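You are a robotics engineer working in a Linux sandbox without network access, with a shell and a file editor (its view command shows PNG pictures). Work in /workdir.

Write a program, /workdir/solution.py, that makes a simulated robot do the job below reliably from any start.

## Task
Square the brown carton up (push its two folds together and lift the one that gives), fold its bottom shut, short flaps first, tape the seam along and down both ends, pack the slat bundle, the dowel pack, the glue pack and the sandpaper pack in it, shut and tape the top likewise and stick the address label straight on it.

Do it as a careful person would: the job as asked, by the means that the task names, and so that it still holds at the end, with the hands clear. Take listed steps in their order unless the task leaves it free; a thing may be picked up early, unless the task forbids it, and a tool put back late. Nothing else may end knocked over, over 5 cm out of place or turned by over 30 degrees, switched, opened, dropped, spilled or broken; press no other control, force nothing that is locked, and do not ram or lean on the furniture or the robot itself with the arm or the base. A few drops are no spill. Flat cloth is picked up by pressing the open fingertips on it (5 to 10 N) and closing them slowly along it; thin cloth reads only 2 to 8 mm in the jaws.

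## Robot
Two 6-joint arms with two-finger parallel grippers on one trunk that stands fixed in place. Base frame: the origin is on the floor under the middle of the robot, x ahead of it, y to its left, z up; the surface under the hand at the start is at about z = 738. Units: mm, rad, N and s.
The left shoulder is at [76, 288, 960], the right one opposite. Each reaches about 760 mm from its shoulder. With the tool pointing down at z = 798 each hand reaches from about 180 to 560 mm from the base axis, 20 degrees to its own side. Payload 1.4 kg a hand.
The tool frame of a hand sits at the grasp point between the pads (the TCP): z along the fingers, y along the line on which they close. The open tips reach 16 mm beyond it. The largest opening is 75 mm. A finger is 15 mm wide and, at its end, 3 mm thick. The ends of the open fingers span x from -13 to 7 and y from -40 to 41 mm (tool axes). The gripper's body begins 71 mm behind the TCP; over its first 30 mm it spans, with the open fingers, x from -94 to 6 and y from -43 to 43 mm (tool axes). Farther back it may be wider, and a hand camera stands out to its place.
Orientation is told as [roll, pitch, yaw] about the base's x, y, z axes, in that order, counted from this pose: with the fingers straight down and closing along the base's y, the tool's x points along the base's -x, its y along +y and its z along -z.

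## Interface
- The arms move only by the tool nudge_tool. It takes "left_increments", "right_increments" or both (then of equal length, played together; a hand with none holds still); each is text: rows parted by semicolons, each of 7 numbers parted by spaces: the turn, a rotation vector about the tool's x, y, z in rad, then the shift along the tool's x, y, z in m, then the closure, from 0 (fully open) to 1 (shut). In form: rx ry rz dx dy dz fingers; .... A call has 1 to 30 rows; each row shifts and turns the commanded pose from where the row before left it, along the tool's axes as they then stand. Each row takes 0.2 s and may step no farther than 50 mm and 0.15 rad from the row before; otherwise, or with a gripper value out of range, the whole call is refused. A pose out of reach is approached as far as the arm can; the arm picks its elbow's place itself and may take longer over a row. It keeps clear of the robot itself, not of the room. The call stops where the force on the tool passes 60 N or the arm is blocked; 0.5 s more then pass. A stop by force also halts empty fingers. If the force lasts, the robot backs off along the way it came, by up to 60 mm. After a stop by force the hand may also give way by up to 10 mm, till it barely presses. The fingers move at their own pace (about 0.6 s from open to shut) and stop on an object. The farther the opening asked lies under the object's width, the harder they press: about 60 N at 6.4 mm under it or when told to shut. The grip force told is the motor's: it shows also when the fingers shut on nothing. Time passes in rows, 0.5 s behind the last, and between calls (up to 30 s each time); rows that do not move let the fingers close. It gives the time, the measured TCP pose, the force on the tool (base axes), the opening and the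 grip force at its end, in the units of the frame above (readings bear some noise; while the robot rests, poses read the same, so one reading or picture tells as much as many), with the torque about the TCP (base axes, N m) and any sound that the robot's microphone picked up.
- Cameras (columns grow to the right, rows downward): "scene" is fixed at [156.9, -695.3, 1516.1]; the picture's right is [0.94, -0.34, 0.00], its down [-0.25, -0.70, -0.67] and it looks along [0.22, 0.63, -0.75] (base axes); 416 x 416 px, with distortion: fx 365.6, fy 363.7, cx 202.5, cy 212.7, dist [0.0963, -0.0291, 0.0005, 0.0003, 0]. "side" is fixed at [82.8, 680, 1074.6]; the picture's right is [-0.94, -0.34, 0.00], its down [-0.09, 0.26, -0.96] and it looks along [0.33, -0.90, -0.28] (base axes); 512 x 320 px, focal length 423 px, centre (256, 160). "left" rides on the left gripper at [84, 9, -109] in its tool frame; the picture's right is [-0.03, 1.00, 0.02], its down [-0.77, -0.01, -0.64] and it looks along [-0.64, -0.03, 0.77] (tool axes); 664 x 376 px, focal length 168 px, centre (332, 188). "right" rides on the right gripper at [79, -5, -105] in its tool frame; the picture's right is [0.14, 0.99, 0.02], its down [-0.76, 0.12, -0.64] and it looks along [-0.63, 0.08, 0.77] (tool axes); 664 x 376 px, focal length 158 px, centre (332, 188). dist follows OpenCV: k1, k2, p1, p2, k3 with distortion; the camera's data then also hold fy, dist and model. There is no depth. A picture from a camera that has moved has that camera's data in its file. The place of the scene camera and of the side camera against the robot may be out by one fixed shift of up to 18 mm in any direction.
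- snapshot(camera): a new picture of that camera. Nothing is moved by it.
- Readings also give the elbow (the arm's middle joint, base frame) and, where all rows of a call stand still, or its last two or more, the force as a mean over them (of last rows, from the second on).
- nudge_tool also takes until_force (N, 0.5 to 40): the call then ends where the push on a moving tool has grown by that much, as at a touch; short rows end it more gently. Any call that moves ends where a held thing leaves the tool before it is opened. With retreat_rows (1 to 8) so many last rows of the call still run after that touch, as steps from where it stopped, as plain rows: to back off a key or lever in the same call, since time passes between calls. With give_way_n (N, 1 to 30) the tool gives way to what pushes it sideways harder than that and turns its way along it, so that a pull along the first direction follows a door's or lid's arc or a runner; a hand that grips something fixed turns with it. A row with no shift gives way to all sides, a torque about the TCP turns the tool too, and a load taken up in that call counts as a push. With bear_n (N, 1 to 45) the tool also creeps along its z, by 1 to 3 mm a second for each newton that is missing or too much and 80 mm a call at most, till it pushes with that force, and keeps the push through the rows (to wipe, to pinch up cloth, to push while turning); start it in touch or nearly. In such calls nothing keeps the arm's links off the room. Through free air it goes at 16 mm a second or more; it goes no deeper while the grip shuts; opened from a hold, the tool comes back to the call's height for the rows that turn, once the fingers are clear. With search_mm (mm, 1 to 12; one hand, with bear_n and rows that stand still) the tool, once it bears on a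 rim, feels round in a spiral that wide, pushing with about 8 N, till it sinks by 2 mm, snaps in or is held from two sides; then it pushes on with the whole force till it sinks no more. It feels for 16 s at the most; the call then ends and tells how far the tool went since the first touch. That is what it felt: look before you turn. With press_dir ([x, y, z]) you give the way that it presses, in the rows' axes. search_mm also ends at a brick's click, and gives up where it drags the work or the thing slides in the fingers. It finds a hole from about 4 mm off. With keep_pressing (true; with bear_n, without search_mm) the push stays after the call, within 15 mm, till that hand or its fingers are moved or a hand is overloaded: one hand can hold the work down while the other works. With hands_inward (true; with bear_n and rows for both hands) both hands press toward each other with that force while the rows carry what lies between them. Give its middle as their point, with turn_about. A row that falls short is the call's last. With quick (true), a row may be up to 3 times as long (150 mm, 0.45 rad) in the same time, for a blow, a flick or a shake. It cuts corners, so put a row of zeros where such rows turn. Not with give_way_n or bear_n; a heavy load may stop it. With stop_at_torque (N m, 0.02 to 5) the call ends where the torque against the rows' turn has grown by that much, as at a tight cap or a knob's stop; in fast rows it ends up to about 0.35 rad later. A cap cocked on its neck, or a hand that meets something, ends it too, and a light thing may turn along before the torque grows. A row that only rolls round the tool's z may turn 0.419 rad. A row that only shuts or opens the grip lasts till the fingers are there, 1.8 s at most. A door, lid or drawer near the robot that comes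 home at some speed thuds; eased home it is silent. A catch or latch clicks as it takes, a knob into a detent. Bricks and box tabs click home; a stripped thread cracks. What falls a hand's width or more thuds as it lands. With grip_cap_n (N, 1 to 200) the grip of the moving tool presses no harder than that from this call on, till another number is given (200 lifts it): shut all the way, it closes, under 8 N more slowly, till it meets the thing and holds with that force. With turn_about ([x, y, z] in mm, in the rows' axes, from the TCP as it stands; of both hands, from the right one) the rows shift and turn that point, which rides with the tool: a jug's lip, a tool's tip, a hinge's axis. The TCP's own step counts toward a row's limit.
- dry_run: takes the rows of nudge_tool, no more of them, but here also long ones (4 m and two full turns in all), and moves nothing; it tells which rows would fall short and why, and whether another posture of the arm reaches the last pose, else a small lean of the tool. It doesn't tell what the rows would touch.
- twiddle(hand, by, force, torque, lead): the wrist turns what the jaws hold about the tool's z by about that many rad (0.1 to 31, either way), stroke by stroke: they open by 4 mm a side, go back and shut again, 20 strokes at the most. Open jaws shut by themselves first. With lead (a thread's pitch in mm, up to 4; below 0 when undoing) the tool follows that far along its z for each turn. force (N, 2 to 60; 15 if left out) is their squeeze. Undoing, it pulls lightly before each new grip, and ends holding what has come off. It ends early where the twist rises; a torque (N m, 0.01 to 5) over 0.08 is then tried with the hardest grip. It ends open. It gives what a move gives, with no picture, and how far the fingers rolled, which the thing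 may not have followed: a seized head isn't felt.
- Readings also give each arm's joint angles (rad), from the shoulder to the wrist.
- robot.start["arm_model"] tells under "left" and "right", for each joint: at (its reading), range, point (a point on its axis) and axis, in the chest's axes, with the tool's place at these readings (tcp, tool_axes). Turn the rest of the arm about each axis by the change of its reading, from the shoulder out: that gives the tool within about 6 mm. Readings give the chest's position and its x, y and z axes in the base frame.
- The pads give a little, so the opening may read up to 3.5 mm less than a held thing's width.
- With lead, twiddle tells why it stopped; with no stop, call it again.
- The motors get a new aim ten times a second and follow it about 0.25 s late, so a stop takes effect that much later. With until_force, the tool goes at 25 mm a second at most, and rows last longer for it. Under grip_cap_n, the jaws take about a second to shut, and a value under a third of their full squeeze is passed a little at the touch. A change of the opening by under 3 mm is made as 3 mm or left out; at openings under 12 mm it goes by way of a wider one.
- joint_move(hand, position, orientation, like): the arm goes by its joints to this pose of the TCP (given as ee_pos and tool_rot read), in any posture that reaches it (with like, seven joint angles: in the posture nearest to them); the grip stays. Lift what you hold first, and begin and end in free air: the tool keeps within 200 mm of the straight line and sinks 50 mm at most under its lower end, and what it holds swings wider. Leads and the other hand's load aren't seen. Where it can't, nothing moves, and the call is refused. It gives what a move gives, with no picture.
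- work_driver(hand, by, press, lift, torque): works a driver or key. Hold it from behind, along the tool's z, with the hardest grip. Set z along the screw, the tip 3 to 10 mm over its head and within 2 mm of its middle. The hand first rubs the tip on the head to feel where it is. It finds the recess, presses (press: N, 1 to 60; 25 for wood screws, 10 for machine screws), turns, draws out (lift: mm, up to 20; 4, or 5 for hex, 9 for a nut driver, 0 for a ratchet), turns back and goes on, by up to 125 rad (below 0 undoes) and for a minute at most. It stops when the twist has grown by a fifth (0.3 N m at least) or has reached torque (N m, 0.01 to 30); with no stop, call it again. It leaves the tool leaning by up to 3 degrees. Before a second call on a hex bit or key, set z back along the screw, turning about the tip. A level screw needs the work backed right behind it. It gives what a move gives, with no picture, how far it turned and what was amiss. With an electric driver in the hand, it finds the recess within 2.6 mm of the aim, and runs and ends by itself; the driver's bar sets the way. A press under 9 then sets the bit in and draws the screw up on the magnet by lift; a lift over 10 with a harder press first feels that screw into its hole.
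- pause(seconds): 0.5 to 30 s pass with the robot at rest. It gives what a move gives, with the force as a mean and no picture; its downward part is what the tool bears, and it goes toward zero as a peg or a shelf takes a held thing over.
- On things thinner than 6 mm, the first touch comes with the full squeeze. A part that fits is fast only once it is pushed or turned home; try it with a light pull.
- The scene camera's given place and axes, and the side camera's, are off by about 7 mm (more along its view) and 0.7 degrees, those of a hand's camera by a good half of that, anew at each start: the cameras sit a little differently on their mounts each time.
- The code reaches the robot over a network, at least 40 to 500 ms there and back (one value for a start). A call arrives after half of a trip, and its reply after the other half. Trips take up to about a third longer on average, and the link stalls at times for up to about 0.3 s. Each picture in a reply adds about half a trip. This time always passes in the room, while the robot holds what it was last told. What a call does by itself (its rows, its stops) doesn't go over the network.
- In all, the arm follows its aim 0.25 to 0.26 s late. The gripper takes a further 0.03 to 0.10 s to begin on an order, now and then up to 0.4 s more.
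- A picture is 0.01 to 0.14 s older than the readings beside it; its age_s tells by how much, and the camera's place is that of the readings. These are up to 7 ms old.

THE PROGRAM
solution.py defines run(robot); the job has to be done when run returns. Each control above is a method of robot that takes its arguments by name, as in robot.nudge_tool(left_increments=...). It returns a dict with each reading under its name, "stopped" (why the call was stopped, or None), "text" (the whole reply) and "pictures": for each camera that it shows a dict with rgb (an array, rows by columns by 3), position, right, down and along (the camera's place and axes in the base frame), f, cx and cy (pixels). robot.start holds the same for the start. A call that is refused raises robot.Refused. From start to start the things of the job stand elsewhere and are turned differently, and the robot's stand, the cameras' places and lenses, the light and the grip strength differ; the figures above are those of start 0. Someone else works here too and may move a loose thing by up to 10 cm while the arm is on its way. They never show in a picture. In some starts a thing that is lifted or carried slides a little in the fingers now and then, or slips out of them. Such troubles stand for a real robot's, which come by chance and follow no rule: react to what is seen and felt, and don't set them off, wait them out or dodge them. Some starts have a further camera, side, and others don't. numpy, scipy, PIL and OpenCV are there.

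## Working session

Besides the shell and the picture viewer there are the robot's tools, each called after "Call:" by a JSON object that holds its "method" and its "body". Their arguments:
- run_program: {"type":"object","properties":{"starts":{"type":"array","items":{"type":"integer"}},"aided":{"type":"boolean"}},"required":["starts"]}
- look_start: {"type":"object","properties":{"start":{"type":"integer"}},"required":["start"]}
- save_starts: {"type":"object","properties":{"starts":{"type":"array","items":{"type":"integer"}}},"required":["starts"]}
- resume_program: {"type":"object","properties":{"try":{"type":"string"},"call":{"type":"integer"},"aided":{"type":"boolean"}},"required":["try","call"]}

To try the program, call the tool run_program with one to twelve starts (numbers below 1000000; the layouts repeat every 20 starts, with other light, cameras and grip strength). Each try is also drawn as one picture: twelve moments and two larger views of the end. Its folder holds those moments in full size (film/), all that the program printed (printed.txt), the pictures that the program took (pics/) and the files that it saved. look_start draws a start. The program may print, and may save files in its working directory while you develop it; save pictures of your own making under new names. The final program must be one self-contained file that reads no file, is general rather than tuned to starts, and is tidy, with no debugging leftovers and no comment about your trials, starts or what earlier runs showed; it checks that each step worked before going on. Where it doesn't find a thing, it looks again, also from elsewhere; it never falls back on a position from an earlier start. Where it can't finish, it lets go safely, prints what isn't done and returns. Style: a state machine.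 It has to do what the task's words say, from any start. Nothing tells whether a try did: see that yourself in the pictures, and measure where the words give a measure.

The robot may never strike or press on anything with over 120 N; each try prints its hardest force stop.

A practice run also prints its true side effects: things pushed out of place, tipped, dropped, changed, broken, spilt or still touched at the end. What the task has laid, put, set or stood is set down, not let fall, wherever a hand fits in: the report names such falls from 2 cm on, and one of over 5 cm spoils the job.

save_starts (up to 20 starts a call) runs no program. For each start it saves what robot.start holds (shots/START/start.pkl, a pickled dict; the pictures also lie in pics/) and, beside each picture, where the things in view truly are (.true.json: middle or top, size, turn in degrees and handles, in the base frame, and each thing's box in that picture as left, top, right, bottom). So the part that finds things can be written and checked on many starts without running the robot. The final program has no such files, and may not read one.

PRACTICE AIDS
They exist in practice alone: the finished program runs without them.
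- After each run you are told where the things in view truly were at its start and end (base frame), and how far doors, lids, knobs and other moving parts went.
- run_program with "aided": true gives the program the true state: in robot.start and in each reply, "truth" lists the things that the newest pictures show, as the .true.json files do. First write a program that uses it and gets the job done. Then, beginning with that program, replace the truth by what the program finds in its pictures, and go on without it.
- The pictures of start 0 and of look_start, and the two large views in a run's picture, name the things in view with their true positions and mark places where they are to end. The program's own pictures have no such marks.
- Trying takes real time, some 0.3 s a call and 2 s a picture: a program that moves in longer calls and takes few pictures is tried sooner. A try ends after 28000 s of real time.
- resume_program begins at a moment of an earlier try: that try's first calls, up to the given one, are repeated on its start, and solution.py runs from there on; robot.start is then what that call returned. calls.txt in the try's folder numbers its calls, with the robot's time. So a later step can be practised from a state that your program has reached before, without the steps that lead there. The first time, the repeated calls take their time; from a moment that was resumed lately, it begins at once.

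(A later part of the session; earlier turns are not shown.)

Call:
{"method": "run_program", "body": {"starts": [0,1,2,3,4,5,6,7,8,9], "aided": true}}

```text
start 0: the program ran to its end; ended at 43 s after 30 calls; force stops 0; side effects: none; picture: runs/048_start0/film.png
truly, at the start (base frame, mm): brown carton middle [326.0, -129.0, 740.0], turned -94.0 degrees; slat bundle middle [342.0, 55.0, 750.0], turned -11.0 degrees; brown carton inside top [281.0, -125.0, 827.0], turned -94.0 degrees; dowel pack middle [316.0, 240.0, 754.0], turned -93.0 degrees; glue pack middle [571.0, -87.0, 755.0], turned 47.0 degrees; sandpaper pack middle [569.0, 123.0, 750.0], turned 93.0 degrees; address label middle [509.0, -488.0, 814.0], turned -94.0 degrees; brown carton back wall middle [313.0, -298.0, 750.0], turned to 178.0 degrees (shut 90.0, open 0.0); brown carton back top flap middle [407.0, -305.0, 750.0], turned to 0.0 degrees (shut 90.0, open 0.0); brown carton right wall middle [310.0, -333.0, 743.0], turned to 2.0 degrees (shut 90.0, open 0.0); brown carton right top flap middle [400.0, -340.0, 743.0], turned to -0.0 degrees (shut 90.0, open 0.0); brown carton back bottom flap middle [219.0, -291.0, 750.0], turned to 0.0 degrees (shut 90.0, open 0.0); brown carton left wall middle [328.0, -94.0, 747.0], turned to 2.0 degrees (shut 90.0, open 0.0); brown carton right bottom flap middle [221.0, -326.0, 743.0], turned to -0.0 degrees (shut 90.0, open 0.0); brown carton front top flap middle [419.0, -136.0, 740.0], turned to 0.0 degrees (shut 90.0, open 0.0); brown carton left bottom flap middle [239.0, -87.0, 747.0], turned to 0.0 degrees (shut 90.0, open 0.0)
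truly, at the end (base frame, mm): brown carton middle [326.0, -129.0, 740.0], turned -94.0 degrees; slat bundle middle [342.0, 55.0, 750.0], turned -11.0 degrees; brown carton inside top [281.0, -125.0, 827.0], turned -94.0 degrees; dowel pack middle [316.0, 240.0, 754.0], turned -93.0 degrees; glue pack middle [571.0, -87.0, 755.0], turned 47.0 degrees; sandpaper pack middle [569.0, 123.0, 750.0], turned 93.0 degrees; address label middle [509.0, -488.0, 814.0], turned -94.0 degrees; brown carton back bottom flap middle [219.0, -291.0, 750.0], turned to 0.0 degrees (shut 90.0, open 0.0); brown carton right bottom flap middle [221.0, -326.0, 743.0], turned to -0.0 degrees (shut 90.0, open 0.0); brown carton back wall middle [313.0, -298.0, 750.0], turned to 178.0 degrees (shut 90.0, open 0.0); brown carton right wall middle [310.0, -333.0, 743.0], turned to 2.0 degrees (shut 90.0, open 0.0); brown carton front bottom flap middle [232.0, -122.0, 740.0], turned to 0.0 degrees (shut 90.0, open 0.0); brown carton left bottom flap middle [239.0, -87.0, 747.0], turned to 0.0 degrees (shut 90.0, open 0.0); brown carton left wall middle [328.0, -94.0, 747.0], turned to 2.0 degrees (shut 90.0, open 0.0); brown carton back top flap middle [407.0, -305.0, 750.0], turned to 0.0 degrees (shut 90.0, open 0.0); brown carton right top flap middle [400.0, -340.0, 743.0], turned to -0.0 degrees (shut 90.0, open 0.0)
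truly, parts that move: brown carton back wall turns from 90 (shut) to 0 (open) degrees: 178 at the start, 178 to 178 on the way, 178 at the end; brown carton back top flap turns from 90 (shut) to 0 (open) degrees: 0 at the start, 0 to 0 on the way, 0 at the end; brown carton right wall turns from 90 (shut) to 0 (open) degrees: 2 at the start, 2 to 2 on the way, 2 at the end; brown carton right top flap turns from 90 (shut) to 0 (open) degrees: -0 at the start, -0 to -0 on the way, -0 at the end; brown carton back bottom flap turns from 90 (shut) to 0 (open) degrees: 0 at the start, 0 to 0 on the way, 0 at the end; brown carton left wall turns from 90 (shut) to 0 (open) degrees: 2 at the start, 2 to 2 on the way, 2 at the end; brown carton right bottom flap turns from 90 (shut) to 0 (open) degrees: -0 at the start, -0 to -0 on the way, -0 at the end; brown carton front top flap turns from 90 (shut) to 0 (open) degrees: 0 at the start, 0 to 0 on the way, 0 at the end

start 1: the program ran to its end; ended at 42 s after 30 calls; force stops 0; side effects: none; picture: runs/048_start1/film.png
truly, at the start (base frame, mm): brown carton middle [365.0, 106.0, 750.0], turned -54.0 degrees; slat bundle middle [406.0, 437.0, 760.0], turned -125.0 degrees; brown carton inside top [329.0, 80.0, 836.0], turned -54.0 degrees; dowel pack middle [254.0, 376.0, 764.0], turned 35.0 degrees; glue pack middle [581.0, 242.0, 765.0], turned -59.0 degrees; sandpaper pack middle [598.0, 100.0, 760.0], turned 136.0 degrees; address label middle [758.0, -226.0, 823.0], turned -83.0 degrees; brown carton front bottom flap middle [289.0, 51.0, 750.0], turned to 0.0 degrees (shut 90.0, open 0.0); brown carton back bottom flap middle [390.0, -86.0, 760.0], turned to 0.0 degrees (shut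 90.0, open 0.0); brown carton left bottom flap middle [272.0, 81.0, 757.0], turned to 0.0 degrees (shut 90.0, open 0.0); brown carton right bottom flap middle [413.0, -112.0, 753.0], turned to -0.0 degrees (shut 90.0, open 0.0); brown carton left top flap middle [417.0, 188.0, 757.0], turned to 0.0 degrees (shut 90.0, open 0.0); brown carton left wall middle [344.0, 135.0, 757.0], turned to 2.0 degrees (shut 90.0, open 0.0); brown carton back wall middle [465.0, -31.0, 760.0], turned to 178.0 degrees (shut 90.0, open 0.0); brown carton front top flap middle [441.0, 162.0, 750.0], turned to 0.0 degrees (shut 90.0, open 0.0); brown carton right wall middle [486.0, -59.0, 753.0], turned to 2.0 degrees (shut 90.0, open 0.0)
truly, at the end (base frame, mm): brown carton middle [365.0, 106.0, 750.0], turned -54.0 degrees; slat bundle middle [406.0, 437.0, 760.0], turned -125.0 degrees; brown carton inside top [329.0, 80.0, 836.0], turned -54.0 degrees; dowel pack middle [254.0, 376.0, 764.0], turned 35.0 degrees; glue pack middle [581.0, 242.0, 765.0], turned -59.0 degrees; sandpaper pack middle [598.0, 100.0, 760.0], turned 136.0 degrees; address label middle [758.0, -226.0, 823.0], turned -83.0 degrees; brown carton left bottom flap middle [272.0, 81.0, 757.0], turned to 0.0 degrees (shut 90.0, open 0.0); brown carton left wall middle [344.0, 135.0, 757.0], turned to 2.0 degrees (shut 90.0, open 0.0); brown carton front bottom flap middle [289.0, 51.0, 750.0], turned to 0.0 degrees (shut 90.0, open 0.0); brown carton left top flap middle [417.0, 188.0, 757.0], turned to 0.0 degrees (shut 90.0, open 0.0); brown carton back bottom flap middle [390.0, -86.0, 760.0], turned to 0.0 degrees (shut 90.0, open 0.0); brown carton front top flap middle [441.0, 162.0, 750.0], turned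 to 0.0 degrees (shut 90.0, open 0.0); brown carton right bottom flap middle [413.0, -112.0, 753.0], turned to -0.0 degrees (shut 90.0, open 0.0); brown carton back wall middle [465.0, -31.0, 760.0], turned to 178.0 degrees (shut 90.0, open 0.0); brown carton right wall middle [486.0, -59.0, 753.0], turned to 2.0 degrees (shut 90.0, open 0.0)
truly, parts that move: brown carton front bottom flap turns from 90 (shut) to 0 (open) degrees: 0 at the start, 0 to 0 on the way, 0 at the end; brown carton back bottom flap turns from 90 (shut) to 0 (open) degrees: 0 at the start, 0 to 0 on the way, 0 at the end; brown carton left bottom flap turns from 90 (shut) to 0 (open) degrees: 0 at the start, 0 to 0 on the way, 0 at the end; brown carton right bottom flap turns from 90 (shut) to 0 (open) degrees: -0 at the start, -0 to -0 on the way, -0 at the end; brown carton left top flap turns from 90 (shut) to 0 (open) degrees: 0 at the start, 0 to 0 on the way, 0 at the end; brown carton left wall turns from 90 (shut) to 0 (open) degrees: 2 at the start, 2 to 2 on the way, 2 at the end; brown carton back wall turns from 90 (shut) to 0 (open) degrees: 178 at the start, 178 to 178 on the way, 178 at the end; brown carton front top flap turns from 90 (shut) to 0 (open) degrees: 0 at the start, 0 to 0 on the way, 0 at the end

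start 2: the program ran to its end; ended at 45 s after 30 calls; force stops 0; side effects: none; picture: runs/048_start2/film.png
truly, at the start (base frame, mm): brown carton middle [310.0, -5.0, 750.0], turned -101.0 degrees; slat bundle middle [300.0, 189.0, 760.0], turned 173.0 degrees; brown carton inside top [267.0, 4.0, 837.0], turned -101.0 degrees; dowel pack middle [563.0, 44.0, 764.0], turned 70.0 degrees; glue pack middle [467.0, 284.0, 765.0], turned -17.0 degrees; sandpaper pack middle [375.0, 353.0, 760.0], turned -146.0 degrees; address label middle [450.0, -384.0, 824.0], turned -101.0 degrees; brown carton left wall middle [317.0, 29.0, 757.0], turned to 2.0 degrees (shut 90.0, open 0.0); brown carton front bottom flap middle [218.0, 13.0, 750.0], turned to 0.0 degrees (shut 90.0, open 0.0); brown carton back wall middle [278.0, -172.0, 760.0], turned to 178.0 degrees (shut 90.0, open 0.0); brown carton left bottom flap middle [229.0, 47.0, 757.0], turned to 0.0 degrees (shut 90.0, open 0.0); brown carton back bottom flap middle [185.0, -154.0, 760.0], turned to 0.0 degrees (shut 90.0, open 0.0); brown carton front top flap middle [402.0, -23.0, 750.0], turned to 0.0 degrees (shut 90.0, open 0.0); brown carton left top flap middle [405.0, 12.0, 757.0], turned to 0.0 degrees (shut 90.0, open 0.0); brown carton back top flap middle [370.0, -190.0, 760.0], turned to 0.0 degrees (shut 90.0, open 0.0); red tape gun middle [244.0, -445.0, 777.0], turned 3.0 degrees
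truly, at the end (base frame, mm): brown carton middle [310.0, -5.0, 750.0], turned -101.0 degrees; slat bundle middle [300.0, 189.0, 760.0], turned 173.0 degrees; brown carton inside top [267.0, 4.0, 837.0], turned -101.0 degrees; dowel pack middle [563.0, 44.0, 764.0], turned 70.0 degrees; glue pack middle [467.0, 284.0, 765.0], turned -17.0 degrees; sandpaper pack middle [375.0, 353.0, 760.0], turned -146.0 degrees; address label middle [450.0, -384.0, 824.0], turned -101.0 degrees; brown carton back bottom flap middle [185.0, -154.0, 760.0], turned to 0.0 degrees (shut 90.0, open 0.0); brown carton back wall middle [278.0, -172.0, 760.0], turned to 178.0 degrees (shut 90.0, open 0.0); brown carton back top flap middle [370.0, -190.0, 760.0], turned to 0.0 degrees (shut 90.0, open 0.0); red tape gun middle [244.0, -445.0, 777.0], turned 3.0 degrees; brown carton left bottom flap middle [229.0, 47.0, 757.0], turned to 0.0 degrees (shut 90.0, open 0.0); brown carton front bottom flap middle [218.0, 13.0, 750.0], turned to 0.0 degrees (shut 90.0, open 0.0); brown carton left wall middle [317.0, 29.0, 757.0], turned to 2.0 degrees (shut 90.0, open 0.0); label feeder middle [475.0, -389.0, 786.0], turned -101.0 degrees; brown carton left top flap middle [405.0, 12.0, 757.0], turned to 0.0 degrees (shut 90.0, open 0.0)
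truly, parts that move: brown carton left wall turns from 90 (shut) to 0 (open) degrees: 2 at the start, 2 to 2 on the way, 2 at the end; brown carton front bottom flap turns from 90 (shut) to 0 (open) degrees: 0 at the start, 0 to 0 on the way, 0 at the end; brown carton back wall turns from 90 (shut) to 0 (open) degrees: 178 at the start, 178 to 178 on the way, 178 at the end; brown carton left bottom flap turns from 90 (shut) to 0 (open) degrees: 0 at the start, 0 to 0 on the way, 0 at the end; brown carton back bottom flap turns from 90 (shut) to 0 (open) degrees: 0 at the start, 0 to 0 on the way, 0 at the end; brown carton front top flap turns from 90 (shut) to 0 (open) degrees: 0 at the start, 0 to 0 on the way, 0 at the end; brown carton left top flap turns from 90 (shut) to 0 (open) degrees: 0 at the start, 0 to 0 on the way, 0 at the end; brown carton back top flap turns from 90 (shut) to 0 (open) degrees: 0 at the start, 0 to 0 on the way, 0 at the end

start 3: the program ran to its end; ended at 42 s after 30 calls; force stops 0; side effects: none; picture: runs/048_start3/film.png
truly, at the start (base frame, mm): brown carton middle [406.0, 112.0, 752.0], turned -59.0 degrees; slat bundle middle [263.0, 341.0, 761.0], turned 94.0 degrees; brown carton inside top [368.0, 88.0, 838.0], turned -59.0 degrees; dowel pack middle [347.0, 347.0, 765.0], turned 50.0 degrees; glue pack middle [472.0, 388.0, 766.0], turned 159.0 degrees; sandpaper pack middle [640.0, 223.0, 761.0], turned -51.0 degrees; address label middle [659.0, -269.0, 825.0], turned -102.0 degrees; brown carton front bottom flap middle [326.0, 63.0, 752.0], turned to 0.0 degrees (shut 90.0, open 0.0); brown carton left bottom flap middle [311.0, 95.0, 758.0], turned to 0.0 degrees (shut 90.0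, open 0.0); brown carton back bottom flap middle [415.0, -82.0, 761.0], turned to 0.0 degrees (shut 90.0, open 0.0); brown carton left top flap middle [465.0, 189.0, 758.0], turned to 0.0 degrees (shut 90.0, open 0.0); brown carton left wall middle [388.0, 142.0, 758.0], turned to 2.0 degrees (shut 90.0, open 0.0); brown carton front top flap middle [487.0, 161.0, 752.0], turned to 0.0 degrees (shut 90.0, open 0.0); brown carton back wall middle [495.0, -33.0, 761.0], turned to 178.0 degrees (shut 90.0, open 0.0); brown carton back top flap middle [575.0, 16.0, 761.0], turned to 0.0 degrees (shut 90.0, open 0.0); red tape gun middle [421.0, -314.0, 779.0], turned -31.0 degrees
truly, at the end (base frame, mm): brown carton middle [406.0, 112.0, 752.0], turned -59.0 degrees; slat bundle middle [263.0, 341.0, 761.0], turned 94.0 degrees; brown carton inside top [368.0, 88.0, 838.0], turned -59.0 degrees; dowel pack middle [347.0, 347.0, 765.0], turned 50.0 degrees; glue pack middle [472.0, 388.0, 766.0], turned 159.0 degrees; sandpaper pack middle [640.0, 223.0, 761.0], turned -51.0 degrees; address label middle [659.0, -269.0, 825.0], turned -102.0 degrees; brown carton left bottom flap middle [311.0, 95.0, 758.0], turned to 0.0 degrees (shut 90.0, open 0.0); brown carton left wall middle [388.0, 142.0, 758.0], turned to 2.0 degrees (shut 90.0, open 0.0); brown carton front bottom flap middle [326.0, 63.0, 752.0], turned to 0.0 degrees (shut 90.0, open 0.0); red tape gun middle [421.0, -314.0, 779.0], turned -31.0 degrees; brown carton back bottom flap middle [415.0, -82.0, 761.0], turned to 0.0 degrees (shut 90.0, open 0.0); brown carton left top flap middle [465.0, 189.0, 758.0], turned to 0.0 degrees (shut 90.0, open 0.0); brown carton front top flap middle [487.0,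 161.0, 752.0], turned to 0.0 degrees (shut 90.0, open 0.0); brown carton back wall middle [495.0, -33.0, 761.0], turned to 178.0 degrees (shut 90.0, open 0.0); brown carton back top flap middle [575.0, 16.0, 761.0], turned to 0.0 degrees (shut 90.0, open 0.0)
truly, parts that move: brown carton front bottom flap turns from 90 (shut) to 0 (open) degrees: 0 at the start, 0 to 0 on the way, 0 at the end; brown carton left bottom flap turns from 90 (shut) to 0 (open) degrees: 0 at the start, 0 to 0 on the way, 0 at the end; brown carton back bottom flap turns from 90 (shut) to 0 (open) degrees: 0 at the start, 0 to 0 on the way, 0 at the end; brown carton left top flap turns from 90 (shut) to 0 (open) degrees: 0 at the start, 0 to 0 on the way, 0 at the end; brown carton left wall turns from 90 (shut) to 0 (open) degrees: 2 at the start, 2 to 2 on the way, 2 at the end; brown carton front top flap turns from 90 (shut) to 0 (open) degrees: 0 at the start, 0 to 0 on the way, 0 at the end; brown carton back wall turns from 90 (shut) to 0 (open) degrees: 178 at the start, 178 to 178 on the way, 178 at the end; brown carton back top flap turns from 90 (shut) to 0 (open) degrees: 0 at the start, 0 to 0 on the way, 0 at the end

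start 4: the program ran to its end; ended at 42 s after 30 calls; force stops 0; side effects: none; picture: runs/048_start4/film.png
truly, at the start (base frame, mm): brown carton middle [367.0, -70.0, 739.0], turned -79.0 degrees; slat bundle middle [436.0, 150.0, 749.0], turned -8.0 degrees; brown carton inside top [323.0, -79.0, 826.0], turned -79.0 degrees; dowel pack middle [448.0, 250.0, 754.0], turned 157.0 degrees; glue pack middle [655.0, 96.0, 756.0], turned -94.0 degrees; sandpaper pack middle [361.0, 300.0, 750.0], turned -104.0 degrees; address label middle [582.0, -407.0, 813.0], turned -95.0 degrees; brown carton front bottom flap middle [275.0, -89.0, 739.0], turned to 0.0 degrees (shut 90.0, open 0.0); brown carton left bottom flap middle [272.0, -53.0, 746.0], turned to 0.0 degrees (shut 90.0, open 0.0); brown carton left wall middle [360.0, -36.0, 746.0], turned to 2.0 degrees (shut 90.0, open 0.0); brown carton back bottom flap middle [308.0, -255.0, 749.0], turned to 0.0 degrees (shut 90.0, open 0.0); brown carton back wall middle [400.0, -237.0, 749.0], turned to 178.0 degrees (shut 90.0, open 0.0); brown carton left top flap middle [448.0, -18.0, 746.0], turned to 0.0 degrees (shut 90.0, open 0.0); brown carton front top flap middle [459.0, -52.0, 739.0], turned to 0.0 degrees (shut 90.0, open 0.0); brown carton back top flap middle [492.0, -219.0, 749.0], turned to 0.0 degrees (shut 90.0, open 0.0); brown carton right top flap middle [495.0, -254.0, 742.0], turned to -0.0 degrees (shut 90.0, open 0.0)
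truly, at the end (base frame, mm): brown carton middle [367.0, -70.0, 739.0], turned -79.0 degrees; slat bundle middle [436.0, 150.0, 749.0], turned -8.0 degrees; brown carton inside top [323.0, -79.0, 826.0], turned -79.0 degrees; dowel pack middle [448.0, 250.0, 754.0], turned 157.0 degrees; glue pack middle [655.0, 96.0, 756.0], turned -94.0 degrees; sandpaper pack middle [361.0, 300.0, 750.0], turned -104.0 degrees; address label middle [582.0, -407.0, 813.0], turned -95.0 degrees; brown carton back bottom flap middle [308.0, -255.0, 749.0], turned to 0.0 degrees (shut 90.0, open 0.0); brown carton front bottom flap middle [275.0, -89.0, 739.0], turned to 0.0 degrees (shut 90.0, open 0.0); brown carton left bottom flap middle [272.0, -53.0, 746.0], turned to 0.0 degrees (shut 90.0, open 0.0); brown carton back wall middle [400.0, -237.0, 749.0], turned to 178.0 degrees (shut 90.0, open 0.0); brown carton left wall middle [360.0, -36.0, 746.0], turned to 2.0 degrees (shut 90.0, open 0.0); brown carton back top flap middle [492.0, -219.0, 749.0], turned to 0.0 degrees (shut 90.0, open 0.0); red tape gun middle [326.0, -524.0, 767.0], turned 47.0 degrees; brown carton right top flap middle [495.0, -254.0, 742.0], turned to -0.0 degrees (shut 90.0, open 0.0); brown carton front top flap middle [459.0, -52.0, 739.0], turned to 0.0 degrees (shut 90.0, open 0.0)
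truly, parts that move: brown carton front bottom flap turns from 90 (shut) to 0 (open) degrees: 0 at the start, 0 to 0 on the way, 0 at the end; brown carton left bottom flap turns from 90 (shut) to 0 (open) degrees: 0 at the start, 0 to 0 on the way, 0 at the end; brown carton left wall turns from 90 (shut) to 0 (open) degrees: 2 at the start, 2 to 2 on the way, 2 at the end; brown carton back bottom flap turns from 90 (shut) to 0 (open) degrees: 0 at the start, 0 to 0 on the way, 0 at the end; brown carton back wall turns from 90 (shut) to 0 (open) degrees: 178 at the start, 178 to 178 on the way, 178 at the end; brown carton left top flap turns from 90 (shut) to 0 (open) degrees: 0 at the start, 0 to 0 on the way, 0 at the end; brown carton front top flap turns from 90 (shut) to 0 (open) degrees: 0 at the start, 0 to 0 on the way, 0 at the end; brown carton back top flap turns from 90 (shut) to 0 (open) degrees: 0 at the start, 0 to 0 on the way, 0 at the end

start 5: the program ran to its end; ended at 44 s after 30 calls; force stops 0; side effects: none; picture: runs/048_start5/film.png
truly, at the start (base frame, mm): brown carton middle [253.0, 16.0, 743.0], turned -90.0 degrees; slat bundle middle [331.0, 262.0, 752.0], turned -170.0 degrees; brown carton inside top [208.0, 16.0, 829.0], turned -90.0 degrees; dowel pack middle [310.0, 343.0, 756.0], turned -34.0 degrees; glue pack middle [477.0, 31.0, 757.0], turned 16.0 degrees; sandpaper pack middle [522.0, 357.0, 752.0], turned -97.0 degrees; address label middle [512.0, -216.0, 816.0], turned -84.0 degrees; brown carton back wall middle [253.0, -154.0, 752.0], turned to 178.0 degrees (shut 90.0, open 0.0); brown carton back top flap middle [347.0, -154.0, 752.0], turned to 0.0 degrees (shut 90.0, open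 0.0); brown carton left wall middle [252.0, 51.0, 749.0], turned to 2.0 degrees (shut 90.0, open 0.0); brown carton front top flap middle [346.0, 16.0, 743.0], turned to 0.0 degrees (shut 90.0, open 0.0); brown carton back bottom flap middle [160.0, -154.0, 752.0], turned to 0.0 degrees (shut 90.0, open 0.0); brown carton left top flap middle [342.0, 51.0, 749.0], turned to 0.0 degrees (shut 90.0, open 0.0); brown carton front bottom flap middle [159.0, 15.0, 743.0], turned to 0.0 degrees (shut 90.0, open 0.0); brown carton left bottom flap middle [162.0, 51.0, 749.0], turned to 0.0 degrees (shut 90.0, open 0.0); label feeder middle [538.0, -213.0, 778.0], turned -84.0 degrees
truly, at the end (base frame, mm): brown carton middle [253.0, 16.0, 743.0], turned -90.0 degrees; slat bundle middle [331.0, 262.0, 752.0], turned -170.0 degrees; brown carton inside top [208.0, 16.0, 829.0], turned -90.0 degrees; dowel pack middle [310.0, 343.0, 756.0], turned -34.0 degrees; glue pack middle [477.0, 31.0, 757.0], turned 16.0 degrees; sandpaper pack middle [522.0, 357.0, 752.0], turned -97.0 degrees; address label middle [512.0, -216.0, 816.0], turned -84.0 degrees; brown carton back wall middle [253.0, -154.0, 752.0], turned to 178.0 degrees (shut 90.0, open 0.0); brown carton back bottom flap middle [160.0, -154.0, 752.0], turned to 0.0 degrees (shut 90.0, open 0.0); brown carton back top flap middle [347.0, -154.0, 752.0], turned to 0.0 degrees (shut 90.0, open 0.0); brown carton left bottom flap middle [162.0, 51.0, 749.0], turned to 0.0 degrees (shut 90.0, open 0.0); brown carton left wall middle [252.0, 51.0, 749.0], turned to 2.0 degrees (shut 90.0, open 0.0); brown carton front bottom flap middle [159.0, 15.0, 743.0], turned to 0.0 degrees (shut 90.0, open 0.0); brown carton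 left top flap middle [342.0, 51.0, 749.0], turned to 0.0 degrees (shut 90.0, open 0.0); brown carton front top flap middle [346.0, 16.0, 743.0], turned to 0.0 degrees (shut 90.0, open 0.0); red tape gun middle [478.0, -415.0, 770.0], turned 58.0 degrees
truly, parts that move: brown carton back wall turns from 90 (shut) to 0 (open) degrees: 178 at the start, 178 to 178 on the way, 178 at the end; brown carton back top flap turns from 90 (shut) to 0 (open) degrees: 0 at the start, 0 to 0 on the way, 0 at the end; brown carton left wall turns from 90 (shut) to 0 (open) degrees: 2 at the start, 2 to 2 on the way, 2 at the end; brown carton front top flap turns from 90 (shut) to 0 (open) degrees: 0 at the start, 0 to 0 on the way, 0 at the end; brown carton back bottom flap turns from 90 (shut) to 0 (open) degrees: 0 at the start, 0 to 0 on the way, 0 at the end; brown carton left top flap turns from 90 (shut) to 0 (open) degrees: 0 at the start, 0 to 0 on the way, 0 at the end; brown carton front bottom flap turns from 90 (shut) to 0 (open) degrees: 0 at the start, 0 to 0 on the way, 0 at the end; brown carton left bottom flap turns from 90 (shut) to 0 (open) degrees: 0 at the start, 0 to 0 on the way, 0 at the end

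start 6: the program ran to its end; ended at 42 s after 30 calls; force stops 0; side effects: none; picture: runs/048_start6/film.png
truly, at the start (base frame, mm): brown carton middle [379.0, 44.0, 732.0], turned -64.0 degrees; slat bundle middle [357.0, 212.0, 742.0], turned 23.0 degrees; brown carton inside top [339.0, 24.0, 819.0], turned -64.0 degrees; dowel pack middle [404.0, 449.0, 747.0], turned 153.0 degrees; glue pack middle [506.0, 299.0, 748.0], turned -84.0 degrees; sandpaper pack middle [604.0, 135.0, 743.0], turned 83.0 degrees; address label middle [661.0, -267.0, 805.0], turned -80.0 degrees; brown carton front bottom flap middle [295.0, 3.0, 732.0], turned to 0.0 degrees (shut 90.0, open 0.0); brown carton left bottom flap middle [283.0, 36.0, 739.0], turned to 0.0 degrees (shut 90.0, open 0.0); brown carton back bottom flap middle [368.0, -150.0, 742.0], turned to 0.0 degrees (shut 90.0, open 0.0); brown carton left wall middle [364.0, 75.0, 739.0], turned to 2.0 degrees (shut 90.0, open 0.0); brown carton left top flap middle [445.0, 114.0, 739.0], turned to 0.0 degrees (shut 90.0, open 0.0); brown carton back wall middle [453.0, -110.0, 742.0], turned to 178.0 degrees (shut 90.0, open 0.0); brown carton front top flap middle [464.0, 84.0, 732.0], turned to 0.0 degrees (shut 90.0, open 0.0); brown carton back top flap middle [537.0, -69.0, 742.0], turned to 0.0 degrees (shut 90.0, open 0.0); red tape gun middle [412.0, -320.0, 759.0], turned 8.0 degrees
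truly, at the end (base frame, mm): brown carton middle [379.0, 44.0, 732.0], turned -64.0 degrees; slat bundle middle [357.0, 212.0, 742.0], turned 23.0 degrees; brown carton inside top [339.0, 24.0, 819.0], turned -64.0 degrees; dowel pack middle [404.0, 449.0, 747.0], turned 153.0 degrees; glue pack middle [506.0, 299.0, 748.0], turned -84.0 degrees; sandpaper pack middle [604.0, 135.0, 743.0], turned 83.0 degrees; address label middle [661.0, -267.0, 805.0], turned -80.0 degrees; brown carton back bottom flap middle [368.0, -150.0, 742.0], turned to 0.0 degrees (shut 90.0, open 0.0); brown carton left bottom flap middle [283.0, 36.0, 739.0], turned to 0.0 degrees (shut 90.0, open 0.0); red tape gun middle [412.0, -320.0, 759.0], turned 8.0 degrees; brown carton left wall middle [364.0, 75.0, 739.0], turned to 2.0 degrees (shut 90.0, open 0.0); brown carton front bottom flap middle [295.0, 3.0, 732.0], turned to 0.0 degrees (shut 90.0, open 0.0); brown carton left top flap middle [445.0, 114.0, 739.0], turned to 0.0 degrees (shut 90.0, open 0.0); brown carton back wall middle [453.0, -110.0, 742.0], turned to 178.0 degrees (shut 90.0, open 0.0); brown carton front top flap middle [464.0, 84.0, 732.0], turned to 0.0 degrees (shut 90.0, open 0.0); brown carton back top flap middle [537.0, -69.0, 742.0], turned to 0.0 degrees (shut 90.0, open 0.0)
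truly, parts that move: brown carton front bottom flap turns from 90 (shut) to 0 (open) degrees: 0 at the start, 0 to 0 on the way, 0 at the end; brown carton left bottom flap turns from 90 (shut) to 0 (open) degrees: 0 at the start, 0 to 0 on the way, 0 at the end; brown carton back bottom flap turns from 90 (shut) to 0 (open) degrees: 0 at the start, 0 to 0 on the way, 0 at the end; brown carton left wall turns from 90 (shut) to 0 (open) degrees: 2 at the start, 2 to 2 on the way, 2 at the end; brown carton left top flap turns from 90 (shut) to 0 (open) degrees: 0 at the start, 0 to 0 on the way, 0 at the end; brown carton back wall turns from 90 (shut) to 0 (open) degrees: 178 at the start, 178 to 178 on the way, 178 at the end; brown carton front top flap turns from 90 (shut) to 0 (open) degrees: 0 at the start, 0 to 0 on the way, 0 at the end; brown carton back top flap turns from 90 (shut) to 0 (open) degrees: 0 at the start, 0 to 0 on the way, 0 at the end

start 7: the program ran to its end; ended at 44 s after 30 calls; force stops 0; side effects: none; picture: runs/048_start7/film.png
truly, at the start (base frame, mm): brown carton middle [343.0, -137.0, 735.0], turned -115.0 degrees; slat bundle middle [357.0, 106.0, 745.0], turned 26.0 degrees; brown carton inside top [302.0, -119.0, 822.0], turned -115.0 degrees; dowel pack middle [539.0, 117.0, 749.0], turned 43.0 degrees; glue pack middle [610.0, -22.0, 750.0], turned 19.0 degrees; sandpaper pack middle [443.0, 288.0, 745.0], turned -82.0 degrees; address label middle [522.0, -434.0, 809.0], turned -105.0 degrees; brown carton left bottom flap middle [276.0, -68.0, 742.0], turned to 0.0 degrees (shut 90.0, open 0.0); brown carton left wall middle [357.0, -105.0, 742.0], turned to 2.0 degrees (shut 90.0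, open 0.0); brown carton front bottom flap middle [257.0, -98.0, 735.0], turned to 0.0 degrees (shut 90.0, open 0.0); brown carton back wall middle [272.0, -292.0, 745.0], turned to 178.0 degrees (shut 90.0, open 0.0); brown carton back bottom flap middle [187.0, -252.0, 745.0], turned to 0.0 degrees (shut 90.0, open 0.0); brown carton left top flap middle [439.0, -143.0, 742.0], turned to 0.0 degrees (shut 90.0, open 0.0); brown carton front top flap middle [428.0, -176.0, 735.0], turned to 0.0 degrees (shut 90.0, open 0.0); brown carton right wall middle [257.0, -324.0, 738.0], turned to 2.0 degrees (shut 90.0, open 0.0); brown carton back top flap middle [357.0, -331.0, 745.0], turned to 0.0 degrees (shut 90.0, open 0.0)
truly, at the end (base frame, mm): brown carton middle [343.0, -137.0, 735.0], turned -115.0 degrees; slat bundle middle [357.0, 106.0, 745.0], turned 26.0 degrees; brown carton inside top [302.0, -119.0, 822.0], turned -115.0 degrees; dowel pack middle [539.0, 117.0, 749.0], turned 43.0 degrees; glue pack middle [610.0, -22.0, 750.0], turned 19.0 degrees; sandpaper pack middle [443.0, 288.0, 745.0], turned -82.0 degrees; address label middle [522.0, -434.0, 809.0], turned -105.0 degrees; brown carton back bottom flap middle [187.0, -252.0, 745.0], turned to 0.0 degrees (shut 90.0, open 0.0); brown carton back wall middle [272.0, -292.0, 745.0], turned to 178.0 degrees (shut 90.0, open 0.0); brown carton right wall middle [257.0, -324.0, 738.0], turned to 2.0 degrees (shut 90.0, open 0.0); brown carton front bottom flap middle [257.0, -98.0, 735.0], turned to 0.0 degrees (shut 90.0, open 0.0); brown carton back top flap middle [357.0, -331.0, 745.0], turned to 0.0 degrees (shut 90.0, open 0.0); brown carton right top flap middle [339.0, -361.0, 738.0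], turned to -0.0 degrees (shut 90.0, open 0.0); brown carton left bottom flap middle [276.0, -68.0, 742.0], turned to 0.0 degrees (shut 90.0, open 0.0); brown carton left wall middle [357.0, -105.0, 742.0], turned to 2.0 degrees (shut 90.0, open 0.0); brown carton front top flap middle [428.0, -176.0, 735.0], turned to 0.0 degrees (shut 90.0, open 0.0)
truly, parts that move: brown carton left bottom flap turns from 90 (shut) to 0 (open) degrees: 0 at the start, 0 to 0 on the way, 0 at the end; brown carton left wall turns from 90 (shut) to 0 (open) degrees: 2 at the start, 2 to 2 on the way, 2 at the end; brown carton front bottom flap turns from 90 (shut) to 0 (open) degrees: 0 at the start, 0 to 0 on the way, 0 at the end; brown carton back wall turns from 90 (shut) to 0 (open) degrees: 178 at the start, 178 to 178 on the way, 178 at the end; brown carton back bottom flap turns from 90 (shut) to 0 (open) degrees: 0 at the start, 0 to 0 on the way, 0 at the end; brown carton left top flap turns from 90 (shut) to 0 (open) degrees: 0 at the start, 0 to 0 on the way, 0 at the end; brown carton front top flap turns from 90 (shut) to 0 (open) degrees: 0 at the start, 0 to 0 on the way, 0 at the end; brown carton right wall turns from 90 (shut) to 0 (open) degrees: 2 at the start, 2 to 2 on the way, 2 at the end

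start 8: the program ran to its end; ended at 41 s after 30 calls; force stops 0; side effects: none; picture: runs/048_start8/film.png
truly, at the start (base frame, mm): brown carton middle [393.0, -45.0, 750.0], turned -98.0 degrees; slat bundle middle [360.0, 284.0, 760.0], turned -147.0 degrees; brown carton inside top [349.0, -39.0, 836.0], turned -98.0 degrees; dowel pack middle [520.0, 319.0, 764.0], turned -152.0 degrees; glue pack middle [586.0, 112.0, 765.0], turned -1.0 degrees; sandpaper pack middle [647.0, -147.0, 760.0], turned 96.0 degrees; address label middle [556.0, -415.0, 823.0], turned -98.0 degrees; red tape gun middle [358.0, -492.0, 777.0], turned -2.0 degrees; brown carton left bottom flap middle [309.0, 2.0, 757.0], turned to 0.0 degrees (shut 90.0, open 0.0); brown carton left wall middle [398.0, -10.0, 757.0], turned to 2.0 degrees (shut 90.0, open 0.0); brown carton front bottom flap middle [300.0, -33.0, 750.0], turned to 0.0 degrees (shut 90.0, open 0.0); brown carton left top flap middle [487.0, -22.0, 757.0], turned to 0.0 degrees (shut 90.0, open 0.0); brown carton front top flap middle [486.0, -57.0, 750.0], turned to 0.0 degrees (shut 90.0, open 0.0); brown carton right bottom flap middle [277.0, -236.0, 753.0], turned to -0.0 degrees (shut 90.0, open 0.0); brown carton right wall middle [366.0, -248.0, 753.0], turned to 2.0 degrees (shut 90.0, open 0.0); brown carton back bottom flap middle [278.0, -201.0, 760.0], turned to 0.0 degrees (shut 90.0, open 0.0)
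truly, at the end (base frame, mm): brown carton middle [393.0, -45.0, 750.0], turned -98.0 degrees; slat bundle middle [360.0, 284.0, 760.0], turned -147.0 degrees; brown carton inside top [349.0, -39.0, 836.0], turned -98.0 degrees; dowel pack middle [520.0, 319.0, 764.0], turned -152.0 degrees; glue pack middle [586.0, 112.0, 765.0], turned -1.0 degrees; sandpaper pack middle [647.0, -147.0, 760.0], turned 96.0 degrees; address label middle [556.0, -415.0, 823.0], turned -98.0 degrees; brown carton back bottom flap middle [278.0, -201.0, 760.0], turned to 0.0 degrees (shut 90.0, open 0.0); brown carton back wall middle [371.0, -213.0, 760.0], turned to 178.0 degrees (shut 90.0, open 0.0); brown carton front bottom flap middle [300.0, -33.0, 750.0], turned to 0.0 degrees (shut 90.0, open 0.0); brown carton left bottom flap middle [309.0, 2.0, 757.0], turned to 0.0 degrees (shut 90.0, open 0.0); brown carton back top flap middle [464.0, -226.0, 760.0], turned to 0.0 degrees (shut 90.0, open 0.0); brown carton left wall middle [398.0, -10.0, 757.0], turned to 2.0 degrees (shut 90.0, open 0.0); red tape gun middle [358.0, -492.0, 777.0], turned -2.0 degrees; brown carton front top flap middle [486.0, -57.0, 750.0], turned to 0.0 degrees (shut 90.0, open 0.0); brown carton left top flap middle [487.0, -22.0, 757.0], turned to 0.0 degrees (shut 90.0, open 0.0)
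truly, parts that move: brown carton left bottom flap turns from 90 (shut) to 0 (open) degrees: 0 at the start, 0 to 0 on the way, 0 at the end; brown carton left wall turns from 90 (shut) to 0 (open) degrees: 2 at the start, 2 to 2 on the way, 2 at the end; brown carton front bottom flap turns from 90 (shut) to 0 (open) degrees: 0 at the start, 0 to 0 on the way, 0 at the end; brown carton left top flap turns from 90 (shut) to 0 (open) degrees: 0 at the start, 0 to 0 on the way, 0 at the end; brown carton front top flap turns from 90 (shut) to 0 (open) degrees: 0 at the start, 0 to 0 on the way, 0 at the end; brown carton right bottom flap turns from 90 (shut) to 0 (open) degrees: -0 at the start, -0 to -0 on the way, -0 at the end; brown carton right wall turns from 90 (shut) to 0 (open) degrees: 2 at the start, 2 to 2 on the way, 2 at the end; brown carton back bottom flap turns from 90 (shut) to 0 (open) degrees: 0 at the start, 0 to 0 on the way, 0 at the end

start 9: the program ran to its end; ended at 42 s after 30 calls; force stops 0; side effects: none; picture: runs/048_start9/film.png
truly, at the start (base frame, mm): brown carton middle [412.0, -93.0, 738.0], turned -84.0 degrees; slat bundle middle [380.0, 155.0, 748.0], turned 173.0 degrees; brown carton inside top [367.0, -98.0, 825.0], turned -84.0 degrees; dowel pack middle [625.0, -21.0, 754.0], turned -53.0 degrees; glue pack middle [542.0, 182.0, 755.0], turned -47.0 degrees; sandpaper pack middle [424.0, 291.0, 750.0], turned -135.0 degrees; address label middle [603.0, -431.0, 812.0], turned -123.0 degrees; brown carton front bottom flap middle [319.0, -104.0, 738.0], turned to 0.0 degrees (shut 90.0, open 0.0); brown carton left bottom flap middle [319.0, -69.0, 745.0], turned to 0.0 degrees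 (shut 90.0, open 0.0); brown carton back bottom flap middle [337.0, -273.0, 748.0], turned to 0.0 degrees (shut 90.0, open 0.0); brown carton left wall middle [408.0, -59.0, 745.0], turned to 2.0 degrees (shut 90.0, open 0.0); brown carton back wall middle [431.0, -262.0, 748.0], turned to 178.0 degrees (shut 90.0, open 0.0); brown carton left top flap middle [497.0, -49.0, 745.0], turned to 0.0 degrees (shut 90.0, open 0.0); brown carton front top flap middle [505.0, -83.0, 738.0], turned to 0.0 degrees (shut 90.0, open 0.0); brown carton back top flap middle [524.0, -252.0, 748.0], turned to 0.0 degrees (shut 90.0, open 0.0); red tape gun middle [315.0, -515.0, 766.0], turned 58.0 degrees
truly, at the end (base frame, mm): brown carton middle [412.0, -93.0, 738.0], turned -84.0 degrees; slat bundle middle [380.0, 155.0, 748.0], turned 173.0 degrees; brown carton inside top [367.0, -98.0, 825.0], turned -84.0 degrees; dowel pack middle [625.0, -21.0, 754.0], turned -53.0 degrees; glue pack middle [542.0, 182.0, 755.0], turned -47.0 degrees; sandpaper pack middle [424.0, 291.0, 750.0], turned -135.0 degrees; address label middle [603.0, -431.0, 812.0], turned -123.0 degrees; brown carton back bottom flap middle [337.0, -273.0, 748.0], turned to 0.0 degrees (shut 90.0, open 0.0); brown carton front bottom flap middle [319.0, -104.0, 738.0], turned to 0.0 degrees (shut 90.0, open 0.0); brown carton left bottom flap middle [319.0, -69.0, 745.0], turned to 0.0 degrees (shut 90.0, open 0.0); brown carton back wall middle [431.0, -262.0, 748.0], turned to 178.0 degrees (shut 90.0, open 0.0); red tape gun middle [315.0, -515.0, 766.0], turned 58.0 degrees; brown carton left wall middle [408.0, -59.0, 745.0], turned to 2.0 degrees (shut 90.0, open 0.0); brown carton back top flap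 middle [524.0, -252.0, 748.0], turned to 0.0 degrees (shut 90.0, open 0.0); brown carton front top flap middle [505.0, -83.0, 738.0], turned to 0.0 degrees (shut 90.0, open 0.0); brown carton left top flap middle [497.0, -49.0, 745.0], turned to 0.0 degrees (shut 90.0, open 0.0)
truly, parts that move: brown carton front bottom flap turns from 90 (shut) to 0 (open) degrees: 0 at the start, 0 to 0 on the way, 0 at the end; brown carton left bottom flap turns from 90 (shut) to 0 (open) degrees: 0 at the start, 0 to 0 on the way, 0 at the end; brown carton back bottom flap turns from 90 (shut) to 0 (open) degrees: 0 at the start, 0 to 0 on the way, 0 at the end; brown carton left wall turns from 90 (shut) to 0 (open) degrees: 2 at the start, 2 to 2 on the way, 2 at the end; brown carton back wall turns from 90 (shut) to 0 (open) degrees: 178 at the start, 178 to 178 on the way, 178 at the end; brown carton left top flap turns from 90 (shut) to 0 (open) degrees: 0 at the start, 0 to 0 on the way, 0 at the end; brown carton front top flap turns from 90 (shut) to 0 (open) degrees: 0 at the start, 0 to 0 on the way, 0 at the end; brown carton back top flap turns from 90 (shut) to 0 (open) degrees: 0 at the start, 0 to 0 on the way, 0 at the end
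```

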